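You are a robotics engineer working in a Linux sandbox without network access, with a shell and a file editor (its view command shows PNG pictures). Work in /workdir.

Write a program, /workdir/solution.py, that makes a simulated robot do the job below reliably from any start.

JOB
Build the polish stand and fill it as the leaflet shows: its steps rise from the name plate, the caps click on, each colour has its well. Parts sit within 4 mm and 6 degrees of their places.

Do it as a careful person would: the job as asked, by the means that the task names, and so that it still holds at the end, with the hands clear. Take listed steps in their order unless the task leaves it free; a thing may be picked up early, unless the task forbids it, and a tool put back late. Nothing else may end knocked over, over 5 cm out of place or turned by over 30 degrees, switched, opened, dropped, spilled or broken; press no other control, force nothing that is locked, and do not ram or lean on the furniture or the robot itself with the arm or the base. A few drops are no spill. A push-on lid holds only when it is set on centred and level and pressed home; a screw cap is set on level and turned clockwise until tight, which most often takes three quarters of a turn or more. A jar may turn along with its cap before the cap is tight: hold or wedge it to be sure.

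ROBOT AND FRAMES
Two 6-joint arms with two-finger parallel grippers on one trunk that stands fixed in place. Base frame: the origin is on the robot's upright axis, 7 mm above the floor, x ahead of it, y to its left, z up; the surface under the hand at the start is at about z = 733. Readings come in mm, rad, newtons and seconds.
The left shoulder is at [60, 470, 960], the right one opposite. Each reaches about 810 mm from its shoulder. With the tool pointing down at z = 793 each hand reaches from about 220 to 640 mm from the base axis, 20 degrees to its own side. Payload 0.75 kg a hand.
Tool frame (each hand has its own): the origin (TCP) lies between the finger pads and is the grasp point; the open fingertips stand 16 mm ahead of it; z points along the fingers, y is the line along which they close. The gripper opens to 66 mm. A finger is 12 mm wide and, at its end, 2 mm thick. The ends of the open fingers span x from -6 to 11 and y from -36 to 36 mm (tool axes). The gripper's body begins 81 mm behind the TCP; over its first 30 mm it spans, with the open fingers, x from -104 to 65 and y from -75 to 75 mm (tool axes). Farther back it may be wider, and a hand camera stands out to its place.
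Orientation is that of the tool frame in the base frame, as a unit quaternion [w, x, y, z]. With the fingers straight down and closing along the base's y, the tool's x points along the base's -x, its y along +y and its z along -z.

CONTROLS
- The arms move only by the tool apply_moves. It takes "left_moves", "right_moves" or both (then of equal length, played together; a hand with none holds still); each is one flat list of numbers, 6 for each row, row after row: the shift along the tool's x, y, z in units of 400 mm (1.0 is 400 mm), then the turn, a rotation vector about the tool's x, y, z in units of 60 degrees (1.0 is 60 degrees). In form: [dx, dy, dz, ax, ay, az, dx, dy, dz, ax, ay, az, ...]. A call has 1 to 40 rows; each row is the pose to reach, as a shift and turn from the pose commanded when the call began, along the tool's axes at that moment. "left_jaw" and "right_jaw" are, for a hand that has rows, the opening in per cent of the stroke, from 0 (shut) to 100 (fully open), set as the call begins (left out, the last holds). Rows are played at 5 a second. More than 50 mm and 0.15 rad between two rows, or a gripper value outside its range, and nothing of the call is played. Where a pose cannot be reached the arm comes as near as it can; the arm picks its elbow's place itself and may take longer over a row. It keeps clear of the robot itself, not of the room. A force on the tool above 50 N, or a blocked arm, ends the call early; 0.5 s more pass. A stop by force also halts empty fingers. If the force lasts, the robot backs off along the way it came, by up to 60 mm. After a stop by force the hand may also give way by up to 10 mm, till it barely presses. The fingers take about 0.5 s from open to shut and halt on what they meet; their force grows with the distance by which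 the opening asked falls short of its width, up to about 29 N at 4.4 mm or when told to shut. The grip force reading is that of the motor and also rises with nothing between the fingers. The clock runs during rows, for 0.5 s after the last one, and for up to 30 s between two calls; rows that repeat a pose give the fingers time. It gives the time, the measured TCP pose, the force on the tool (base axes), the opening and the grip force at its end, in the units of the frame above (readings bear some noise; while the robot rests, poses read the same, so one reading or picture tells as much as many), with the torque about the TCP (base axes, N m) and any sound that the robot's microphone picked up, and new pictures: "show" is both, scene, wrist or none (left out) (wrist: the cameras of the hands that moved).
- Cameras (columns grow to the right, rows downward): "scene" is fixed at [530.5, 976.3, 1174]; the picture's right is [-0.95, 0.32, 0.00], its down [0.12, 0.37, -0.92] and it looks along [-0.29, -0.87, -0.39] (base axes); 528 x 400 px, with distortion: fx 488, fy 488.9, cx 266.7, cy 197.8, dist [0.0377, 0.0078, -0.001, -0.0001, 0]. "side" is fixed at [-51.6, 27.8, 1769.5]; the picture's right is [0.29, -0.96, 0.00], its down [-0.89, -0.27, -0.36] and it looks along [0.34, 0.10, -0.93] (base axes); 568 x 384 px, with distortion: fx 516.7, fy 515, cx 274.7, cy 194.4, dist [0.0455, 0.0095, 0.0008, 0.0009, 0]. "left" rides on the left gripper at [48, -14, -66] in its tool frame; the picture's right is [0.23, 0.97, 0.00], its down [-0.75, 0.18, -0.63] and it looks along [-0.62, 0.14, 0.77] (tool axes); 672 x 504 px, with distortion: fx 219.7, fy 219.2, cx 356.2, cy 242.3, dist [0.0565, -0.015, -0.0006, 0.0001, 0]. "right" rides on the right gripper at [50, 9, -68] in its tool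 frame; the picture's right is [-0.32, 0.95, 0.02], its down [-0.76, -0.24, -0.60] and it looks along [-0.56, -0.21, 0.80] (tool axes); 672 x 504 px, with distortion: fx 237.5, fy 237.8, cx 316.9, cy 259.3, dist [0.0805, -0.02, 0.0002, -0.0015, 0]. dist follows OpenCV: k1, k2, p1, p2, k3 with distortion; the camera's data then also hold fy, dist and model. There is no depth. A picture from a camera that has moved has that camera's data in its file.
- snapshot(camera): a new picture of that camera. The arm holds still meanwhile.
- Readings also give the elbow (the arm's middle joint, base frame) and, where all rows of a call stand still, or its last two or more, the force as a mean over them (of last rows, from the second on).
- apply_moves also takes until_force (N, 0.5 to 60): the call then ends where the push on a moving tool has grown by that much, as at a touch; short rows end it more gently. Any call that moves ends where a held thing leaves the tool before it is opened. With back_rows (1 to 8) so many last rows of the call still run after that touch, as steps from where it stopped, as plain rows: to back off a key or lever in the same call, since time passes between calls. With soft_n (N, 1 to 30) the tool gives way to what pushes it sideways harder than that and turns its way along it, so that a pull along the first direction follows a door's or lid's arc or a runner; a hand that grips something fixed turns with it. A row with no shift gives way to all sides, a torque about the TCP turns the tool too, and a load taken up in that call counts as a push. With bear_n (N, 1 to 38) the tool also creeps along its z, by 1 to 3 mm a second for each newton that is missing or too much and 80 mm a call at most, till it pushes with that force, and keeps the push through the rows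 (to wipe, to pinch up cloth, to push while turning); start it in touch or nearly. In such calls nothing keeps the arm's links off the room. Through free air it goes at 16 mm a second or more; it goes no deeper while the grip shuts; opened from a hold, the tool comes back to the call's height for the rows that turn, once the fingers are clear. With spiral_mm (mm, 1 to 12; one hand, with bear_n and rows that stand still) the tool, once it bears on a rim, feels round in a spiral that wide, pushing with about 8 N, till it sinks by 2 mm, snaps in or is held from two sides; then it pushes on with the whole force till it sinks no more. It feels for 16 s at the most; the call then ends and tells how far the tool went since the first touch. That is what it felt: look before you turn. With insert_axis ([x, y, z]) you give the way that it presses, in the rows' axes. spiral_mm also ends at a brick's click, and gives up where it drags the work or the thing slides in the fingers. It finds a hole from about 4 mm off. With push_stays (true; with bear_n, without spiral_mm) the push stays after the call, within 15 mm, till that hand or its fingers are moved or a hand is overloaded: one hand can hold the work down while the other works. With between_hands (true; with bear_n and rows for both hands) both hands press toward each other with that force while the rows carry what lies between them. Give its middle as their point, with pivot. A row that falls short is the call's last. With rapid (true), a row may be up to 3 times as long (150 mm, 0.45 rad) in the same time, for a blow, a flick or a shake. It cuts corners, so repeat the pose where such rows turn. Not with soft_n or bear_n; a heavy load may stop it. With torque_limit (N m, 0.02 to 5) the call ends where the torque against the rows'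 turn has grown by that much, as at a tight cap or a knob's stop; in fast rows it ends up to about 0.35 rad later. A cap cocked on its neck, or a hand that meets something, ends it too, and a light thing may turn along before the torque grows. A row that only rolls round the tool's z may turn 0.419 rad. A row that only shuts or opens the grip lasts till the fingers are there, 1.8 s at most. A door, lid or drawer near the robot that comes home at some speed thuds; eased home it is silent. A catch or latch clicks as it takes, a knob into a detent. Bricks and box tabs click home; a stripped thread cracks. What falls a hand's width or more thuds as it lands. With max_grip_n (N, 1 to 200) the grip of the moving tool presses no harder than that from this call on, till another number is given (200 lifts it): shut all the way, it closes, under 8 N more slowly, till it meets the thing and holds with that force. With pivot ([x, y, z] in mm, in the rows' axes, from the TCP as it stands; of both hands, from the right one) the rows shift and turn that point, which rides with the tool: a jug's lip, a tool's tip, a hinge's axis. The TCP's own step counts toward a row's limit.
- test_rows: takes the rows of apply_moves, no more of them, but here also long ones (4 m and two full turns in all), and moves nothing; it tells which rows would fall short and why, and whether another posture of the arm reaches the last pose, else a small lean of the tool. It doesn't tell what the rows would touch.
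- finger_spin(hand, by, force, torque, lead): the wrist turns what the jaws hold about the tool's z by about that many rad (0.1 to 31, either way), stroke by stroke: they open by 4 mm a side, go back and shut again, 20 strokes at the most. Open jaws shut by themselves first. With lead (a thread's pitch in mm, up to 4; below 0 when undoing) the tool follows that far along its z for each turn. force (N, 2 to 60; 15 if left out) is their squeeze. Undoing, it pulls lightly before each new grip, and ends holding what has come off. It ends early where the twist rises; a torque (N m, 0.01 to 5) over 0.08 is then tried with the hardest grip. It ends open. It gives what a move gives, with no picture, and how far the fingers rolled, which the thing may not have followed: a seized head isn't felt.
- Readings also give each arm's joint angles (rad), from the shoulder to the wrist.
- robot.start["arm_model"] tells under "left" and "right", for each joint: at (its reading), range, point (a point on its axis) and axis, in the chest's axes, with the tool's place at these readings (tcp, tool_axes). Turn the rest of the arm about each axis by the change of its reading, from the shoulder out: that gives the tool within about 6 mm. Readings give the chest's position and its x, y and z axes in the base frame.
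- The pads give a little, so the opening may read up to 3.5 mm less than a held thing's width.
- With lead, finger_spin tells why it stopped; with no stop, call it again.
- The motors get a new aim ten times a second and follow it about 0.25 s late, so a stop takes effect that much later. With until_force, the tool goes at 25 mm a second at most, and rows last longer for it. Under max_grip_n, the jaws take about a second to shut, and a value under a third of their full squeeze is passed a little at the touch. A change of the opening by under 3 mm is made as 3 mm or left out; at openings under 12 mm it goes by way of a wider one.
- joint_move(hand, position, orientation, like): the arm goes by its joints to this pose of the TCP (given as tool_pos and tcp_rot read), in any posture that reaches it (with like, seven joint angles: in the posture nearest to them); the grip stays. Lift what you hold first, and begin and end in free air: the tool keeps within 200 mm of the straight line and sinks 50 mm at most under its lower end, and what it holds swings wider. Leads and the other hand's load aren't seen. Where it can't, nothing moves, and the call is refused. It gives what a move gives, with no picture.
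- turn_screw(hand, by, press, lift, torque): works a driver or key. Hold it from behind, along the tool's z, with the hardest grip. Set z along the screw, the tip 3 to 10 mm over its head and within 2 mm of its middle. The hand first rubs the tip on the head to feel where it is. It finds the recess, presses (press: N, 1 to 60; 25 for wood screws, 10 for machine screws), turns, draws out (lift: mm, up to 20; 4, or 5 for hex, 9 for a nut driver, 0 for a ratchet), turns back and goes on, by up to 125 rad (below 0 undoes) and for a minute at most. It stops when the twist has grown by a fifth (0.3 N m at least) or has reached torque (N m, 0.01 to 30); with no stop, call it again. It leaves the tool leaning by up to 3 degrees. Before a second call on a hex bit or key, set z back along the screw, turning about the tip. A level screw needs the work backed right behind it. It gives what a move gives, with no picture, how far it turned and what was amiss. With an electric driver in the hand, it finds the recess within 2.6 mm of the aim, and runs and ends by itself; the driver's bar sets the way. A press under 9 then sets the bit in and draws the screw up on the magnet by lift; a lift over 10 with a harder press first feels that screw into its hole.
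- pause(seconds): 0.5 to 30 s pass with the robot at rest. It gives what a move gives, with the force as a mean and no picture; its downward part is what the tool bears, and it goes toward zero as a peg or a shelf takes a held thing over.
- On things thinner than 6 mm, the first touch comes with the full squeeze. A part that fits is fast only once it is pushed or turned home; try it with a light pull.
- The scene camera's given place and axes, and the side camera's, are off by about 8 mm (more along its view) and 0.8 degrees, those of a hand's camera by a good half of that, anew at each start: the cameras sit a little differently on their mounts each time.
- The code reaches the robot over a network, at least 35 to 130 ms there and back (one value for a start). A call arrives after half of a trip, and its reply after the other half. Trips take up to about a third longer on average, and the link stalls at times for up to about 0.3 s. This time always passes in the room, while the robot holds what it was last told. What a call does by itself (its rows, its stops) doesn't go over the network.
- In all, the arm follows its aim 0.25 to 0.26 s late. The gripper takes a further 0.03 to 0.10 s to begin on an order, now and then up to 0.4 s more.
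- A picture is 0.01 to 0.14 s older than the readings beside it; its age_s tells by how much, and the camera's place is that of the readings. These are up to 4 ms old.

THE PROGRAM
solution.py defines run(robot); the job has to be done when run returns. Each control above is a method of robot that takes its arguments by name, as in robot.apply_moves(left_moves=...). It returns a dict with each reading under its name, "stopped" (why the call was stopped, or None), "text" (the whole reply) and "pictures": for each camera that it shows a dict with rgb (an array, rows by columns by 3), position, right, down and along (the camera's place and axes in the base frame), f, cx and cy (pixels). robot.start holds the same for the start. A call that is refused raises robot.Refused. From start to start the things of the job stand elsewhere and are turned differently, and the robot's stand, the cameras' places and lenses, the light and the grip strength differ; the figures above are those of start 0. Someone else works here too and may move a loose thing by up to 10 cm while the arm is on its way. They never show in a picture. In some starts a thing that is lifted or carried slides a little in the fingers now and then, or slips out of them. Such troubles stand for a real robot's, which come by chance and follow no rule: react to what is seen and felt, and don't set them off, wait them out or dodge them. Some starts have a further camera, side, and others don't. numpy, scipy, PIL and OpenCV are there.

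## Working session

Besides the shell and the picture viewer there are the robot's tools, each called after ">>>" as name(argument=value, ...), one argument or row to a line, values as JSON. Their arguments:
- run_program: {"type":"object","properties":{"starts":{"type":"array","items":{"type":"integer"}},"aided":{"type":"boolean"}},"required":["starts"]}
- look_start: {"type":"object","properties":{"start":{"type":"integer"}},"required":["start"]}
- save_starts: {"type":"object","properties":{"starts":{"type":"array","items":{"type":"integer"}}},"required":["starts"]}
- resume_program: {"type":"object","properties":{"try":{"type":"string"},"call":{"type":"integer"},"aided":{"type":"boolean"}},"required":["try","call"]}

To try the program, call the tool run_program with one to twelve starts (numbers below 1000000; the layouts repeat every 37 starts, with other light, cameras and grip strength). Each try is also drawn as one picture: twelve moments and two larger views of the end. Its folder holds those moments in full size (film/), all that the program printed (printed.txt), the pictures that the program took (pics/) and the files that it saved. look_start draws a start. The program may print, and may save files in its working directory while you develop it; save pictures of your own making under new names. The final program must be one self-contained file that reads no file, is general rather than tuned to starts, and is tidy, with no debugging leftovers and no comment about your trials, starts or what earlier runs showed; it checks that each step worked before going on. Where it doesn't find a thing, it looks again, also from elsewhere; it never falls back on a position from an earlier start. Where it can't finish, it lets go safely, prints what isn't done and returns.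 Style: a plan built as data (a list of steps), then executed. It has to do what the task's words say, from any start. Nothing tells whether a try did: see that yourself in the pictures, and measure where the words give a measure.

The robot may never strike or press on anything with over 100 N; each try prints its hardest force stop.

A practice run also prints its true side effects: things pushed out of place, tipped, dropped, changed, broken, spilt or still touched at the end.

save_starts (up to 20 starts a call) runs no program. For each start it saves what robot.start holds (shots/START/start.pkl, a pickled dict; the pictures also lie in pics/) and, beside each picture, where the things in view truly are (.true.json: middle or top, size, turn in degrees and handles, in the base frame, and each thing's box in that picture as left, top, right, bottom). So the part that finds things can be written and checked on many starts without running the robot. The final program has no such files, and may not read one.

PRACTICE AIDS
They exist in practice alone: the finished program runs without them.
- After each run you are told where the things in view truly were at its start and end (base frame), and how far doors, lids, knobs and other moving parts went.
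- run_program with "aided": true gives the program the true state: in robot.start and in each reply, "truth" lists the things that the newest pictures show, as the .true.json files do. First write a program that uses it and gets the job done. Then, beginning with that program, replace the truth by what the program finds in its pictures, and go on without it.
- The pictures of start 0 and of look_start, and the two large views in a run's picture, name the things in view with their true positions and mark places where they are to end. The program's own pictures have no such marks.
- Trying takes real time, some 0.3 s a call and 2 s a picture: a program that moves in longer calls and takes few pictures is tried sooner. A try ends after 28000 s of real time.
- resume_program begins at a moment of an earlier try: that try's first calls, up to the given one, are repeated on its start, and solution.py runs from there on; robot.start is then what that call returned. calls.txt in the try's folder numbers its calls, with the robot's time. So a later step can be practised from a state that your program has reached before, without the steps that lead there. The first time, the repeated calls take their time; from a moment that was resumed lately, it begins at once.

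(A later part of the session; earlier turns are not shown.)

>>> run_program(
  starts=[0,3,6],
  aided=true,
)

```text
start 0: the program crashed; ended at 113 s after 44 calls; force stops 0; side effects: none; picture: runs/016_start0/film.png
truly, at the start (base frame, mm): stepped side middle [349.0, 341.0, 797.0], turned 90.0 degrees; stepped side middle [350.0, 295.0, 797.0], turned 90.0 degrees; bamboo shelf middle [217.0, 368.0, 750.0], turned -88.0 degrees; gel polish bottle middle [309.0, 18.0, 776.0], turned 141.0 degrees; gel polish bottle middle [280.0, -31.0, 776.0], turned 91.0 degrees; gel polish bottle middle [433.0, -57.0, 776.0], turned -52.0 degrees; bamboo shelf middle [232.0, 142.0, 750.0], turned 93.0 degrees; gel polish bottle middle [451.0, -231.0, 747.0], turned -178.0 degrees; gel polish bottle middle [373.0, -146.0, 776.0], turned 99.0 degrees; gel polish bottle middle [307.0, -138.0, 776.0], turned 28.0 degrees; bamboo shelf middle [229.0, -65.0, 750.0], turned 89.0 degrees; gel polish bottle middle [449.0, 25.0, 776.0], turned 80.0 degrees; gel polish bottle middle [379.0, 14.0, 776.0], turned -2.0 degrees; gel polish bottle middle [337.0, -31.0, 776.0], turned 145.0 degrees; peg cap middle [417.0, 541.0, 740.0], turned -80.0 degrees; peg cap middle [470.0, 418.0, 740.0], turned -35.0 degrees
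truly, at the end (base frame, mm): stepped side middle [349.0, 341.0, 797.0], turned 90.0 degrees; stepped side middle [350.0, 295.0, 797.0], turned 90.0 degrees; bamboo shelf middle [217.0, 368.0, 750.0], turned -88.0 degrees; gel polish bottle middle [309.0, 18.0, 776.0], turned 141.0 degrees; gel polish bottle middle [280.0, -31.0, 776.0], turned 91.0 degrees; gel polish bottle middle [433.0, -57.0, 776.0], turned -52.0 degrees; bamboo shelf middle [232.0, 142.0, 750.0], turned 93.0 degrees; gel polish bottle middle [451.0, -231.0, 747.0], turned -178.0 degrees; gel polish bottle middle [373.0, -146.0, 776.0], turned 99.0 degrees; gel polish bottle middle [307.0, -138.0, 776.0], turned 28.0 degrees; bamboo shelf middle [229.0, -65.0, 750.0], turned 89.0 degrees; gel polish bottle middle [449.0, 25.0, 776.0], turned 80.0 degrees; gel polish bottle middle [379.0, 14.0, 776.0], turned -2.0 degrees; gel polish bottle middle [337.0, -31.0, 776.0], turned 145.0 degrees; peg cap middle [417.0, 541.0, 740.0], turned -80.0 degrees; peg cap middle [470.0, 418.0, 740.0], turned -35.0 degrees
CRASH ^^^^^^^^^^^^^^^^^^^^^^^^^^^^^^^^^^^^^^^
  File "solution.py", line 1863, in dump_state
    with open(file,'wb') as f:P(f).dump(obj)
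                              ~~~~~~~~~^^^^^
_pickle.PicklingError: Can't pickle <function Worker.get_bearings at 0x7f0f8ce7e480>: import of module '<run_path>' failed

Traceback (most recent call last):
  File "solution.py", line 1891, in run
    if R.worker:dump_state(R.worker,'state_end.pkl')
                ~~~~~~~~~~^^^^^^^^^^^^^^^^^^^^^^^^^^
  File "solution.py", line 1863, in dump_state
    with open(file,'wb') as f:P(f).dump(obj)
                              ~~~~~~~~~^^^^^
_pickle.PicklingError: Can't pickle <function Worker.get_bearings at 0x7f0f8ce7e480>: import of module '<run_path>' failed

start 3: the program crashed; ended at 112 s after 44 calls; force stops 0; side effects: none; picture: runs/016_start3/film.png
truly, at the start (base frame, mm): stepped side middle [418.0, 223.0, 810.0], turned 92.0 degrees; stepped side middle [419.0, 177.0, 810.0], turned 92.0 degrees; bamboo shelf middle [298.0, 240.0, 762.0], turned 84.0 degrees; gel polish bottle middle [455.0, -178.0, 789.0], turned 124.0 degrees; gel polish bottle middle [460.0, -138.0, 789.0], turned -150.0 degrees; gel polish bottle middle [547.0, -102.0, 779.0], turned 126.0 degrees; bamboo shelf middle [295.0, 36.0, 762.0], turned 91.0 degrees; gel polish bottle middle [339.0, -303.0, 779.0], turned -111.0 degrees; gel polish bottle middle [384.0, -91.0, 789.0], turned 132.0 degrees; gel polish bottle middle [508.0, 112.0, 789.0], turned -165.0 degrees; bamboo shelf middle [296.0, -177.0, 762.0], turned 92.0 degrees; gel polish bottle middle [411.0, -247.0, 789.0], turned -41.0 degrees; gel polish bottle middle [446.0, -305.0, 779.0], turned 11.0 degrees; gel polish bottle middle [347.0, -192.0, 789.0], turned 71.0 degrees; peg cap middle [529.0, 347.0, 752.0], turned -105.0 degrees; peg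 cap middle [393.0, 424.0, 752.0], turned 12.0 degrees
truly, at the end (base frame, mm): stepped side middle [418.0, 223.0, 810.0], turned 92.0 degrees; stepped side middle [419.0, 177.0, 810.0], turned 92.0 degrees; bamboo shelf middle [298.0, 240.0, 762.0], turned 84.0 degrees; gel polish bottle middle [455.0, -178.0, 789.0], turned 124.0 degrees; gel polish bottle middle [460.0, -138.0, 789.0], turned -150.0 degrees; gel polish bottle middle [547.0, -102.0, 779.0], turned 126.0 degrees; bamboo shelf middle [295.0, 36.0, 762.0], turned 91.0 degrees; gel polish bottle middle [339.0, -303.0, 779.0], turned -111.0 degrees; gel polish bottle middle [384.0, -91.0, 789.0], turned 132.0 degrees; gel polish bottle middle [508.0, 112.0, 789.0], turned -165.0 degrees; bamboo shelf middle [296.0, -177.0, 762.0], turned 92.0 degrees; gel polish bottle middle [411.0, -247.0, 789.0], turned -41.0 degrees; gel polish bottle middle [446.0, -305.0, 779.0], turned 11.0 degrees; gel polish bottle middle [347.0, -192.0, 789.0], turned 71.0 degrees; peg cap middle [529.0, 347.0, 752.0], turned -105.0 degrees; peg cap middle [393.0, 424.0, 752.0], turned 12.0 degrees
CRASH ^^^^^^^^^^^^^^^^^^^^^^^^^^^^^^^^^^^^^^^
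  File "solution.py", line 1863, in dump_state
    with open(file,'wb') as f:P(f).dump(obj)
                              ~~~~~~~~~^^^^^
_pickle.PicklingError: Can't pickle <function Worker.get_bearings at 0x7fa193aaa480>: import of module '<run_path>' failed

Traceback (most recent call last):
  File "solution.py", line 1891, in run
    if R.worker:dump_state(R.worker,'state_end.pkl')
                ~~~~~~~~~~^^^^^^^^^^^^^^^^^^^^^^^^^^
  File "solution.py", line 1863, in dump_state
    with open(file,'wb') as f:P(f).dump(obj)
                              ~~~~~~~~~^^^^^
_pickle.PicklingError: Can't pickle <function Worker.get_bearings at 0x7fa193aaa480>: import of module '<run_path>' failed

start 6: the program crashed; ended at 115 s after 44 calls; force stops 0; side effects: none; picture: runs/016_start6/film.png
truly, at the start (base frame, mm): stepped side middle [422.0, 342.0, 794.0], turned 89.0 degrees; stepped side middle [421.0, 298.0, 794.0], turned 89.0 degrees; bamboo shelf middle [271.0, 408.0, 748.0], turned 135.0 degrees; gel polish bottle middle [344.0, 25.0, 774.0], turned 178.0 degrees; gel polish bottle middle [364.0, -199.0, 764.0], turned -23.0 degrees; gel polish bottle middle [349.0, -29.0, 774.0], turned 109.0 degrees; bamboo shelf middle [295.0, 154.0, 748.0], turned 84.0 degrees; gel polish bottle middle [477.0, -143.0, 774.0], turned 44.0 degrees; gel polish bottle middle [434.0, -89.0, 774.0], turned 31.0 degrees; gel polish bottle middle [391.0, -30.0, 774.0], turned 73.0 degrees; bamboo shelf middle [288.0, -57.0, 748.0], turned 87.0 degrees; gel polish bottle middle [534.0, -14.0, 764.0], turned 25.0 degrees; gel polish bottle middle [426.0, 2.0, 774.0], turned -45.0 degrees; gel polish bottle middle [476.0, -72.0, 774.0], turned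 101.0 degrees; peg cap middle [338.0, 441.0, 747.0], turned 106.0 degrees; peg cap middle [520.0, 512.0, 738.0], turned 44.0 degrees
truly, at the end (base frame, mm): stepped side middle [422.0, 342.0, 794.0], turned 89.0 degrees; stepped side middle [421.0, 298.0, 794.0], turned 89.0 degrees; bamboo shelf middle [271.0, 408.0, 748.0], turned 135.0 degrees; gel polish bottle middle [344.0, 25.0, 774.0], turned 178.0 degrees; gel polish bottle middle [364.0, -199.0, 764.0], turned -23.0 degrees; gel polish bottle middle [349.0, -29.0, 774.0], turned 109.0 degrees; bamboo shelf middle [295.0, 154.0, 748.0], turned 84.0 degrees; gel polish bottle middle [477.0, -143.0, 774.0], turned 44.0 degrees; gel polish bottle middle [434.0, -89.0, 774.0], turned 31.0 degrees; gel polish bottle middle [391.0, -30.0, 774.0], turned 73.0 degrees; bamboo shelf middle [288.0, -57.0, 748.0], turned 87.0 degrees; gel polish bottle middle [534.0, -14.0, 764.0], turned 25.0 degrees; gel polish bottle middle [426.0, 2.0, 774.0], turned -45.0 degrees; gel polish bottle middle [476.0, -72.0, 774.0], turned 101.0 degrees; peg cap middle [338.0, 441.0, 747.0], turned 106.0 degrees; peg cap middle [520.0, 512.0, 738.0], turned 44.0 degrees
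CRASH ^^^^^^^^^^^^^^^^^^^^^^^^^^^^^^^^^^^^^^^
  File "solution.py", line 1863, in dump_state
    with open(file,'wb') as f:P(f).dump(obj)
                              ~~~~~~~~~^^^^^
_pickle.PicklingError: Can't pickle <function Worker.get_bearings at 0x7fde5eeee480>: import of module '<run_path>' failed

Traceback (most recent call last):
  File "solution.py", line 1891, in run
    if R.worker:dump_state(R.worker,'state_end.pkl')
                ~~~~~~~~~~^^^^^^^^^^^^^^^^^^^^^^^^^^
  File "solution.py", line 1863, in dump_state
    with open(file,'wb') as f:P(f).dump(obj)
                              ~~~~~~~~~^^^^^
_pickle.PicklingError: Can't pickle <function Worker.get_bearings at 0x7fde5eeee480>: import of module '<run_path>' failed
```

```bash
cd /workdir && ls && wc -l src/* && cat dev/common.py dev/post.py dev/pre.py && cat tools/build.py
```

```text
dev
exp
pics
py
runs
shots
solution.py
src
start0
tools
view
   18 src/00_header.py
  111 src/10_geometry.py
   56 src/20_linkage.py
   46 src/25_shapes.py
  125 src/27_parts.py
  197 src/30_views.py
  121 src/32_fit.py
  244 src/34_find.py
   48 src/36_chart.py
  146 src/40_arm.py
  152 src/50_plan.py
  134 src/55_scene.py
  215 src/60_worker.py
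  207 src/70_job.py
 1820 total
def desc(p):
    return f'{p.kind.name} {p.middle.round(1)} yaw {np.degrees(heading(p.pose[:3,0])):.1f} tilt {np.degrees(angle_between(p.up,Z)):.1f} s {p.scale:.3f} sup {p.support:.2f} n {p.seen}'
DEG=np.array([1,1,1,57.3,57.3,57.3])
def dump_state(obj,file):
    G=globals();names={id(v):k for k,v in G.items() if isinstance(v,Kind) or(isinstance(v,type) and v.__module__==Kind.__module__ and k[0].isupper())}
    class P(pickle.Pickler):
        def persistent_id(s,o):
            if type(o).__name__ in('Recorder','Fake'):return 'robot'
            if isinstance(o,np.ndarray) and o.dtype==np.uint8 and o.ndim==3 and o.shape[2]==3:return cv2.imencode('.png',o)[1].tobytes()
            return names.get(id(o))
    with open(file,'wb') as f:P(f).dump(obj)
def load_state(file,robot=None):
    class U(pickle.Unpickler):
        def persistent_load(s,k):return cv2.imdecode(np.frombuffer(k,np.uint8),1) if isinstance(k,bytes) else robot if k=='robot' else globals()[k]
    return U(open(file,'rb')).load()
def hd(h):return f"{h.arm.name[0]} g{h.grip.point.round().astype(int)} w{h.grip.width:.0f} t{np.degrees(np.arccos(-(h.start@h.grip.turned)[2,2])):.0f}>{np.degrees(np.arccos(-(h.end@h.grip.turned)[2,2])):.0f} {origin(h.end).round().astype(int)}{'' if h.end[2,2]>.9 else 'L'}"
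cv2.setNumThreads(1)
np.set_printoptions(precision=1,suppress=True,linewidth=200,floatmode='fixed')
class Recorder:
    def __init__(s,robot):
        s.robot=robot;s.start=robot.start;s.Refused=robot.Refused;s.file=open('calls.pkl','wb');s.n=0;s.worker=None;s.dump('start',{},robot.start)
    def dump(s,name,kw,r):
        r=dict(r);r['pictures']={c:{k:v for k,v in p.items() if k!='rgb'} for c,p in r.get('pictures',{}).items()}
        pickle.dump((name,kw,r),s.file);s.file.flush()
    def __getattr__(s,name):
        if name.startswith('__'):raise AttributeError(name)
        def call(**kw):
            try:r=getattr(s.robot,name)(**kw)
            except s.Refused as e:print('REFUSED',name,e);raise
            s.n+=1;s.dump(name,kw,r);s.last=r;return r
        return call
_run=run
def run(robot):
    out=sys.stdout;sys.stdout=open('out.txt','w',buffering=1);R=Recorder(robot)
    try:_run(R)
    except Exception:traceback.print_exc(file=sys.stdout);print('CRASH',traceback.format_exc()[-300:],file=out)
    finally:
        import resource
        if R.worker:dump_state(R.worker,'state_end.pkl')
        print('cpu %.0f mem %d'%(time.process_time(),resource.getrusage(0).ru_maxrss/1024));sys.stdout=out
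        L=open('out.txt').read().splitlines();print(sum('TROUBLE' in l for l in L),'troubles;',next((l for l in L if l.startswith('not done')),'ALL DONE'),L[-1])
import os
os.environ['OMP_NUM_THREADS']=os.environ['OPENBLAS_NUM_THREADS']='1'
import pickle,sys,time,traceback
LAGS=[]
import sys,glob,re,os
os.chdir('/workdir')
def source(final=False):
    parts=[open(f).read().strip('\n') for f in sorted(glob.glob('src/*.py'))]
    text='\n\n\n'.join(parts)+'\n'
    if final:text=''.join(l for l in text.splitlines(True) if not l.rstrip().endswith('#dev'))
    return text
if __name__=='__main__':
    if sys.argv[1:]==['final']:text=source(True)
    else:text=open('dev/pre.py').read()+source()+''.join('\n\n'+open(f).read() for f in sys.argv[1:])+'\n\n'+open('dev/common.py').read()+open('dev/post.py').read()
    compile(text,'solution.py','exec');open('solution.py','w').write(text);print(len(text.splitlines()),'lines')
```

```bash
cd /workdir && cat src/70_job.py
```

```text
# ---------------------------------------------------------------- the steps of the job

# Where the left hand looks round from (x, y, z, yaw, tilt, spin); the right one mirrors it.
SURVEY = [(370, 470, 940, 90, 45, 0), (480, 390, 950, -80, -10, 155), (460, 540, 940, -20, 40, 150),
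          (260, 200, 970, -90, 25, -100), (420, 150, 960, -130, 40, -115), (270, -80, 950, -95, 10, -90),
          (360, 140, 940, -105, -25, -45), (220, 380, 950, 50, 40, 130), (240, 420, 990, 10, 40, 100),
          (470, -20, 1010, -50, 40, 130), (470, -50, 930, -10, 45, -180), (480, 170, 960, 15, 35, -145),
          (480, 320, 950, 20, 25, -150), (480, 400, 1010, -45, 20, 110), (470, 460, 950, 75, -35, -175),
          (360, 620, 1010, 25, 40, 95), (440, 620, 940, 25, -25, 65), (260, 620, 1010, 120, 5, 135)]


class Worker(Hands):
    """Does the steps. Each one checks its own result and raises Trouble where that is amiss."""

    def __init__(self, robot):
        super().__init__(robot)
        self.calibration = Calibration(self.arms)
        self.random = np.random.default_rng(0)
        self.views, self.chart, self.done, self.rounds = [], None, set(), 0

    def survey_poses(self, arm):
        """The poses to look round from; from the second round on they are varied."""
        change = self.random.uniform((-30, -40, 0, -15, -8, -20), (0, 40, 20, 15, 8, 20), (len(SURVEY), 6))
        rows = (SURVEY + change * (self.rounds > 0)) * ([1, arm.outward] * 3)
        return pointing(rows[:, :3], *rows.T[3:])

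    def get_bearings(self):
        """Look round, calibrate the arms by what they see, and find the base and the leaflet."""
        for arm in self.arms:
            arm.hold()
            arm.line(raised(arm.tool, arm.park[2, 3] - arm.tool[2, 3]))
            arm.sweep(arm.park)
        for arm in self.arms:
            for pose in self.survey_poses(arm):
                arm.sweep(pose, look=True)
                self.views.append(arm.view)
                self.calibration.add(arm.view)
            arm.sweep(arm.park)
            arm.white = white_of(self.views[-len(SURVEY):])
        self.rounds += 1
        self.calibration.solve([0.08, 0.04, 0.02, 0.01, 0.005, 0.003, 0.002, 0.002, 0.002])
        base = find_base(self.views)
        if not base:
            raise Trouble("the base is not to be seen")
        mat = Part(MAT, base.pose @ turn("z", np.pi * (base.pose[0, 0] < 0)), base.scale)
        leaflet = find_leaflet(self.calibration, mat.lowest)
        if not leaflet:
            raise Trouble("the leaflet is not to be seen")
        self.scene = Scene(with_plate_found(base.at(mat.pose), self.views), mat, leaflet)
        self.scene.fixtures += find_parts(BASIN, 1, self.views, mat, [base])
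        self.calibration = None

    def take_stock(self):
        """Look where the hands last were, and all round if parts are still missing then."""
        self.free_hands()
        views, self.views = self.views or self.look_about(self.spot), []
        self.scene.update(views)
        if any(self.scene.missing(seat.kind) for seat in SEATS):
            views += [view for arm in self.arms for pose in self.survey_poses(arm)
                      for view in self.look_from(pose @ turn("z", np.radians([0, -25, 25])), [arm])]
            self.scene.update(views)
        self.done -= {step for step in self.done if step.seat and step.seat not in self.scene.seated}
        print(self.arms[0].robot.n, "STOCK", len(views), [self.scene.missing(k) for k in GRIPS]); self.last_views = views; dump_state(self, f"state_{self.arms[0].robot.n}.pkl"); self.last_views = None  #dev

    def route_aside(self, part, coming):
        """The route to a place where the part stands upright and will be easy to take."""
        rests, goals = self.scene.rests(part, coming), []
        for pose, cost in rests:
            if pose[2, 2] > 0.9:
                reach = min(norm((origin(pose) - arm.linkage.shoulder)[:2]) for arm in self.arms)
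                goals.append((pose, cost + max(reach - 540, 0) / 60))
        return plan_route(part, goals, rests, self.arms, self.scene.obstacles(part), self.misses, coming)

    def put_aside(self, part, coming):
        """Tells whether the part could be moved."""
        for _ in range(4):
            route = self.route_aside(part, coming)
            if not route.hops or self.carry_out(route):
                return bool(route.hops)
        raise Trouble(f"the {part.kind.name} cannot be set upright")

    def make_room(self, parts):
        """Put one loose neighbour of some parts aside; tells whether there was one to move."""
        def gap(other):
            return clearance(other.point(other.kind.box), parts, 90).min()

        near = [other for other in self.scene.loose(BOTTLE, SHELF, CAP) if other not in parts and gap(other) < 90]
        return any(self.put_aside(other, self.scene.still_to_come() + [other.at(other.pose)])
                   for other in sorted(near, key=lambda other: gap(other) - other.kind.height))

    def misplaced(self, part, coming):
        """Whether a part is a fallen bottle, or lies where the coming parts would touch it or cut it off."""
        now, later = (plan_route(part, [(part.levelled(), 0)], [], self.arms,
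                                 self.scene.obstacles(*self.scene.parts) + more).cost for more in ([], coming))
        return (part.kind is BOTTLE and part.up[2] < 0.9 or later > max(now + 1, 4)
                or clearance(part.point(part.kind.box), coming).min() < 12)

    def lay_out(self):
        coming = self.scene.still_to_come()
        waiting = [part for part in self.scene.loose(BOTTLE, CAP, SHELF) if self.misplaced(part, coming)]
        while part := next((part for part in waiting if self.put_aside(part, coming)), None):
            waiting.remove(part)
        for part in waiting:
            print("   stuck", desc(part))  #dev
            for _ in range(2):
                if not self.make_room([part]) or self.put_aside(part, coming):
                    break

    def read_chart(self):
        leaflet = self.scene.leaflet
        chart = leaflet.pose @ frame(np.r_[CHART, 0])
        facing = np.degrees(heading(-leaflet.up))
        views = [view for aside in (-25, 0, 25) for view in self.look_from(np.concatenate(
            [pointing(origin(chart), facing + aside, tilt, np.arange(0, 360, 45)) @ frame(-distance * Z)
             for tilt in (35, 50) for distance in (110, 160)]))]
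        found = fit(leaflet, views, (3, 3, 0.5, 0, 0, 0.01), axes=chart, others=self.scene.parts)
        self.chart = chart_tints(views, found, self.scene.parts)
        print("   chart", len(views), "%.2f" % found.support, between(leaflet.pose, found.pose) * DEG); self.chart_view = views[:1]  #dev
        if found.support < 0.3 or np.isnan(self.chart[:, 0]).sum() > 1:
            raise Trouble("the chart cannot be read")

    def candidates(self, seat):
        loose = self.scene.loose(seat.kind)
        if seat.kind is BOTTLE:
            bottles = self.scene.all(BOTTLE)
            number = match_tints(self.chart, np.array([bottle.tint for bottle in bottles])).get(seat.well)
            loose = [bottle for k, bottle in enumerate(bottles) if k == number and bottle in loose]
        if not loose:
            raise Trouble("it is not to be found")
        return loose

    def install(self, seat):
        scene = self.scene
        for _ in range(7):
            parts, pose = self.candidates(seat), scene.pose_of(seat)
            for part in parts:
                if part.sits_at(pose, 4, 0.09):
                    scene.seated[seat] = part
                    return scene.move_stand(scene.base.pose)
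            route = min((plan_route(part, [(pose, 0)], scene.rests(part), self.arms, scene.obstacles(part), self.misses)
                         for part in parts), key=lambda route: route.cost)
            if route.hops:
                self.carry_out(route, seat)
            elif not self.make_room([parts[0], parts[0].at(pose)]):
                break
        raise Trouble("there is no way to get it there")

    def inspect(self):
        """Look the finished stand over; what is amiss counts as not done."""
        self.spot = self.scene.base.point(70 * Z)
        self.take_stock()

    def withdraw(self):
        if self.scene:
            self.free_hands()
            for arm in self.arms:
                if not arm.parked:
                    self.travel(arm, arm.park, opening=STROKE)


Step = namedtuple("Step", "name action seat", defaults=[None])
STOCK = Step("find the parts", Worker.take_stock)
PLAN = [
    Step("find the base and the leaflet", Worker.get_bearings),
    STOCK,
    Step("lay the parts out", Worker.lay_out),
    Step("read the chart", Worker.read_chart),
    *[Step(f"fit the {seat.name}", Worker.install, seat) for seat in SIDE_SEATS + SHELF_SEATS],
    *[Step(f"{verb} the {seat.name}", action, seat) for seat in CAP_SEATS
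      for verb, action in (("put on", Worker.install), ("click on", Worker.press_home))],
    *[Step(f"put in the {seat.name}", Worker.install, seat) for seat in BOTTLE_SEATS],
    Step("look the stand over", Worker.inspect),
]
MOST_TRIES = 6


def attempt(robot, name, action, *arguments):
    try:
        action(*arguments)
        return True
    except (Trouble, robot.Refused) as trouble:
        print(robot.n, "TROUBLE", end=" ")  #dev
        print(f"{name}: {trouble}")
        return False


def run(robot):
    worker, tries = Worker(robot), Counter()
    robot.worker = worker  #dev
    while steps := [step for step in PLAN if step not in worker.done]:
        step = steps[0]
        tries[step] += 1
        if tries[step] > MOST_TRIES:
            break
        print(robot.n, "STEP", step.name, "cpu %.0f" % time.process_time())  #dev
        for arm in worker.arms:
            arm.sounds = ""
        if attempt(robot, step.name, step.action, worker, *[step.seat] * bool(step.seat)):
            worker.done.add(step)
            tries.pop(STOCK, None)
        else:
            worker.done.discard(STOCK)
    for _ in range(3):
        if attempt(robot, "withdraw", worker.withdraw):
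            break
    for step in steps:
        print("not done:", step.name)
```

```bash
cd /workdir && cat src/60_worker.py
```

```text
# ---------------------------------------------------------------- handling parts

IN_JAWS = (2, 0.4, 2, 0.005, 0.05, 0.01)
SETTLING = (3, 3, 3, 0.05, 0.05, 0.05)
PRESSES = (8, 13, 18, 23, 28, 34, 40)


class Hands:
    """Both arms, one at work at a time, and the scene that they work in."""

    def __init__(self, robot):
        self.arms = [Arm(robot, name) for name in ("left", "right")]
        self.scene, self.spot, self.misses = None, None, []

    def travel(self, arm, goal, **options):
        """Go up, across and down to a pose, as low as the things on the table allow."""
        for other in self.arms:
            if other is not arm and goal is not arm.park and not other.parked:
                self.travel(other, other.park)
        if arm.astray:
            arm.hold()
        body = hand_points(max(arm.opening, options.get("opening", 0)), arm.mount)[::2]
        if arm.load:
            body = np.r_[body, arm.load.at(arm.held).point(arm.load.kind.box)]
        start, ways = arm.tool, []
        for height in max(start[2, 3], goal[2, 3]) + np.array([0, 30, 60, 100, 150, 200]):
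            up = arm.path(start, raised(start, height - start[2, 3]))
            down = arm.path(raised(goal, height - goal[2, 3]), goal)
            across = np.linspace(up[-1], down[0], 40)
            links = arm.linkage.links(across)
            points = np.concatenate([carry(links[-1], body), carry(links[2], FOREARM)], 1)
            room = clearance(points, self.scene.obstacles(arm.load)).min()
            ways.append((room - height / 30, np.r_[up, across, down]))
            if room >= ROOMY:
                break
        arm.follow(max(ways, key=lambda way: way[0])[1], **options)

    def look_from(self, tools, arms=None):
        """Take a picture from the easiest of some tool poses, or from above them; gives none or one view."""
        lifts = np.repeat([0, 30, 60], len(tools))
        choice = easiest(arms or self.arms, raised(np.concatenate([tools] * 3), lifts - ROOMY), STROKE,
                         self.scene.obstacles(), lifts / 60)
        if not choice:
            return []
        self.travel(choice[0], raised(choice[1], ROOMY), opening=STROKE, look=True)
        return [choice[0].view]

    def look_about(self, point, distance=150):
        """Pictures of a point from all the sides that can be reached."""
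        return [view for yaw in range(-150, 180, 60) for view in self.look_from(np.concatenate(
            [pointing(point, yaw, tilt, np.arange(0, 360, 45)) @ frame(-distance * Z) for tilt in (30, 45)]))]

    def refit_load(self, arm):
        """See how the part sits in the fingers."""
        part, tool = arm.load, arm.view.tool
        found = fit(part.at(tool @ arm.held), [arm.view], IN_JAWS, (6, 3, 1.5), tool @ frame(FINGERTIPS - 8 * Z))
        print("    load", between(arm.held, inverse(tool) @ found.pose) * DEG, "%.2f" % found.support, found.seen)  #dev
        part.pose, arm.held = found.pose, inverse(tool) @ found.pose

    def take(self, part, hop):
        arm, grip, part.pose, self.spot = hop.arm, hop.grip, hop.start, part.middle
        hold, views = grip.pose(part.scale), []
        rise = part.point(part.kind.corners)[:, 2].max() - part.point(grip.point)[2]
        self.travel(arm, backed(part.pose @ hold, rise + 32), opening=grip.opening(part.scale), look=True)
        for height in (rise + 12, 7):
            views.append(arm.view)
            if not self.scene.refit(part, views[-1:], RESTING, (6, 2)):
                raise Trouble(f"the {part.kind.name} is not where it was")
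            arm.line(backed(part.pose @ hold, height), pace=8, look=height > rise + 10)
        arm.line(part.pose @ hold, pace=3)
        self.misses.append(part.pose @ hold)
        if norm(between(arm.tool, part.pose @ hold)[:3]) > 5.5:
            raise Trouble(f"the fingers did not get round the {part.kind.name}")
        arm.stay(3, opening=0)
        print("    closed", arm.opening, between(part.pose @ hold, arm.tool) * DEG)  #dev
        if abs(arm.opening + 1.5 - grip.width * part.scale) > 4:
            arm.stay(2, opening=grip.opening(part.scale))
            raise Trouble(f"the fingers missed the {part.kind.name}")
        held = inverse(arm.tool) @ part.pose @ frame(grip.point * part.scale)
        held = swing(held, held[:3, :3] @ hold[:3, 1], Y)
        held[1, 3] = 0
        arm.load, arm.grip, arm.held = part, grip, held @ frame(-grip.point * part.scale)
        arm.line(raised(arm.tool, 30), pace=8)
        self.misses.pop()

    def release(self, arm, expected):
        """Let go and draw back. Tells whether the part is seen near where it is expected or was let go."""
        part, self.spot = arm.load, origin(arm.tool)
        part.pose = arm.tool @ arm.held
        arm.ease()
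        arm.load = None
        arm.stay(2, opening=arm.grip.opening(part.scale), look=True)
        views = [arm.view]
        rise = part.point(part.kind.corners)[:, 2].max() - carry(arm.tool, FINGERTIPS)[2]
        arm.line(backed(arm.tool, rise + 22), pace=10, look=True)
        found = max((fit(guess, views + [arm.view], SETTLING, (4, 2), others=self.scene.others(part))
                     for guess in (part.at(expected), part)), key=lambda guess: guess.support)
        print("    let go", between(expected, part.pose) * DEG, "seen", between(expected, found.pose) * DEG, "%.2f" % found.support, found.seen)  #dev
        part.pose = found.pose
        return found.support > 0.3

    def set_down(self, arm, pose):
        part = arm.load
        self.travel(arm, raised(pose, 25) @ inverse(arm.held), look=True)
        self.refit_load(arm)
        for height, pace in ((6, 6), (-1.5, 2)):
            arm.line(raised(pose, height) @ inverse(arm.held), pace=pace)
        if not self.release(arm, pose):
            raise Trouble(f"the {part.kind.name} did not stay where it was put")

    def sight(self, arm, seat):
        """The seat's pose as the newest picture shows it."""
        if arm.load:
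            self.refit_load(arm)
        if not self.scene.track_stand([arm.view]):
            raise Trouble("the stand is not where it was")
        if seat.bearer:
            self.scene.refit(self.scene.seated[seat.bearer], [arm.view], STEADY, (2,))
        return self.scene.pose_of(seat)

    def insert(self, arm, seat, pose):
        """Lower the held part into its seat, stirring more each time that it is held up at the entry."""
        def over(height):
            return raised(pose, height) @ inverse(arm.held)

        def way_left():
            return arm.tool[2, 3] - over(0)[2, 3]

        part, scene = arm.load, self.scene
        spin, entry = inverse(scene.pose_of(seat)) @ pose, seat.entry * part.scale
        inside = 0.55 * entry - 2.3
        self.travel(arm, over(entry + 25), look=True)
        pose, self.spot = self.sight(arm, seat) @ spin, origin(pose)
        for stir in (1, 1.5, 2, 2.5, 3):
            arm.line(over(entry + 8), pace=6, look=True)
            pose = self.sight(arm, seat) @ spin
            arm.line(over(entry + 2), pace=3)
            print("    above", between(pose, arm.tool @ arm.held) * DEG)  #dev
            arm.line(over(inside), pace=0.4, stir=stir)
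            print("    in %.1f" % inside, between(pose, arm.tool @ arm.held) * DEG, arm.force)  #dev
            if way_left() < inside + 3:
                break
            arm.line(raised(arm.tool, entry + 16 - way_left()), pace=6)
        else:
            raise Trouble(f"the {part.kind.name} does not go in")
        if part.kind is not CAP:
            arm.line(raised(arm.tool, -way_left() - 2), pace=1.5, stir=0.5)
        seen = self.release(arm, pose)
        if not (seen and scene.track_stand([arm.view]) and part.sits_at(scene.pose_of(seat), 4, 0.09)):
            raise Trouble(f"the {part.kind.name} does not sit right")

    def press_home(self, seat):
        """Press a cap with the shut fingertips, harder and harder, till it snaps."""
        cap = self.scene.seated[seat]
        top, self.spot = Z * (CAP.height + 2) * cap.scale, cap.middle
        stances = combinations([np.degrees(heading(cap.middle - arm.linkage.shoulder)) for arm in self.arms],
                               (0, 10, 20, 30, 40), range(0, 360, 30))
        turns = pointing((0, 0, 0), *stances.T)
        corners = carry(turns, FINGERTIPS + combinations((-6, 6), (-2, 2), [0]))
        low = np.exp(-2 * (corners[..., 2:] - corners[..., 2:].min(1, keepdims=True)))
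        point = origin(self.scene.pose_of(seat)) + top
        choice = easiest(self.arms, frame(point - (corners * low).sum(1) / low.sum(1)) @ turns, 0,
                         self.scene.obstacles(cap), 4 * awkward(stances[:, 1]) + 4 * turns[:, 2, 1] ** 2)
        if not choice:
            raise Trouble("the cap is out of reach")
        arm, tool = choice
        self.travel(arm, raised(tool, 22), opening=0, look=True)
        tool = frame(origin(self.sight(arm, seat)) + top - point) @ tool
        for _ in range(3):
            arm.line(raised(tool, 10), pace=6)
            arm.line(raised(tool, 1), pace=3)
            if norm(between(tool, arm.tool)[:2]) < 1.3:
                break
        print(arm.robot.n, "   press", arm.name, tool[:3, 2], between(tool, arm.tool) * DEG)  #dev
        aim = tool
        for force in PRESSES:
            drift = carry(arm.tool, FINGERTIPS) - carry(tool, FINGERTIPS)
            if "snap" in arm.sounds or drift[2] < -8:
                break
            aim = frame(drift * [-0.5, -0.5, 0]) @ aim
            arm.push(aim, force)
            print("    push", force, carry(arm.tool, FINGERTIPS) - carry(tool, FINGERTIPS), arm.force)  #dev
        arm.ease()
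        arm.line(raised(arm.tool, 20), pace=5)
        if "snap" not in arm.sounds.split("pop")[-1]:
            raise Trouble("the cap did not click")

    def carry_out(self, route, seat=None):
        """Make a route's first carry; tells whether that was its last."""
        hop, last = route.hops[0], len(route.hops) == 1
        print(hop.arm.robot.n, "HOP", desc(route.part), "%.1f" % route.cost, " | ".join(map(hd, route.hops)))  #dev
        self.take(route.part, hop)
        if last and seat:
            self.insert(hop.arm, seat, hop.end)
        else:
            self.set_down(hop.arm, hop.end)
        return last

    def free_hands(self):
        """Put down whatever is held, at a free place near by."""
        for arm in self.arms:
            part = arm.load
            if part:
                arm.stay(2)
                if arm.opening < arm.grip.width * part.scale / 3:
                    arm.load, self.spot = None, origin(arm.tool) * [1, 1, 0] + Z * self.scene.base.middle[2]
                    self.scene.parts.remove(part)
                    continue
                poses, costs = map(np.array, zip(*self.scene.rests(part)))
                tools = (poses[:, None] @ part.kind.spins[::3]).reshape(-1, 4, 4) @ inverse(arm.held)
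                costs = np.repeat(costs, len(tools) // len(poses)) + norm(between(arm.tool, tools)[:, 3:5], axis=1)
                near = np.argsort(costs + strain(arm, tools))[:60]
                choice = easiest([arm], tools[near], arm.grip.opening(part.scale), self.scene.obstacles(part),
                                 costs[near])
                self.set_down(arm, (choice[1] if choice else tools[near[0]]) @ arm.held)
```

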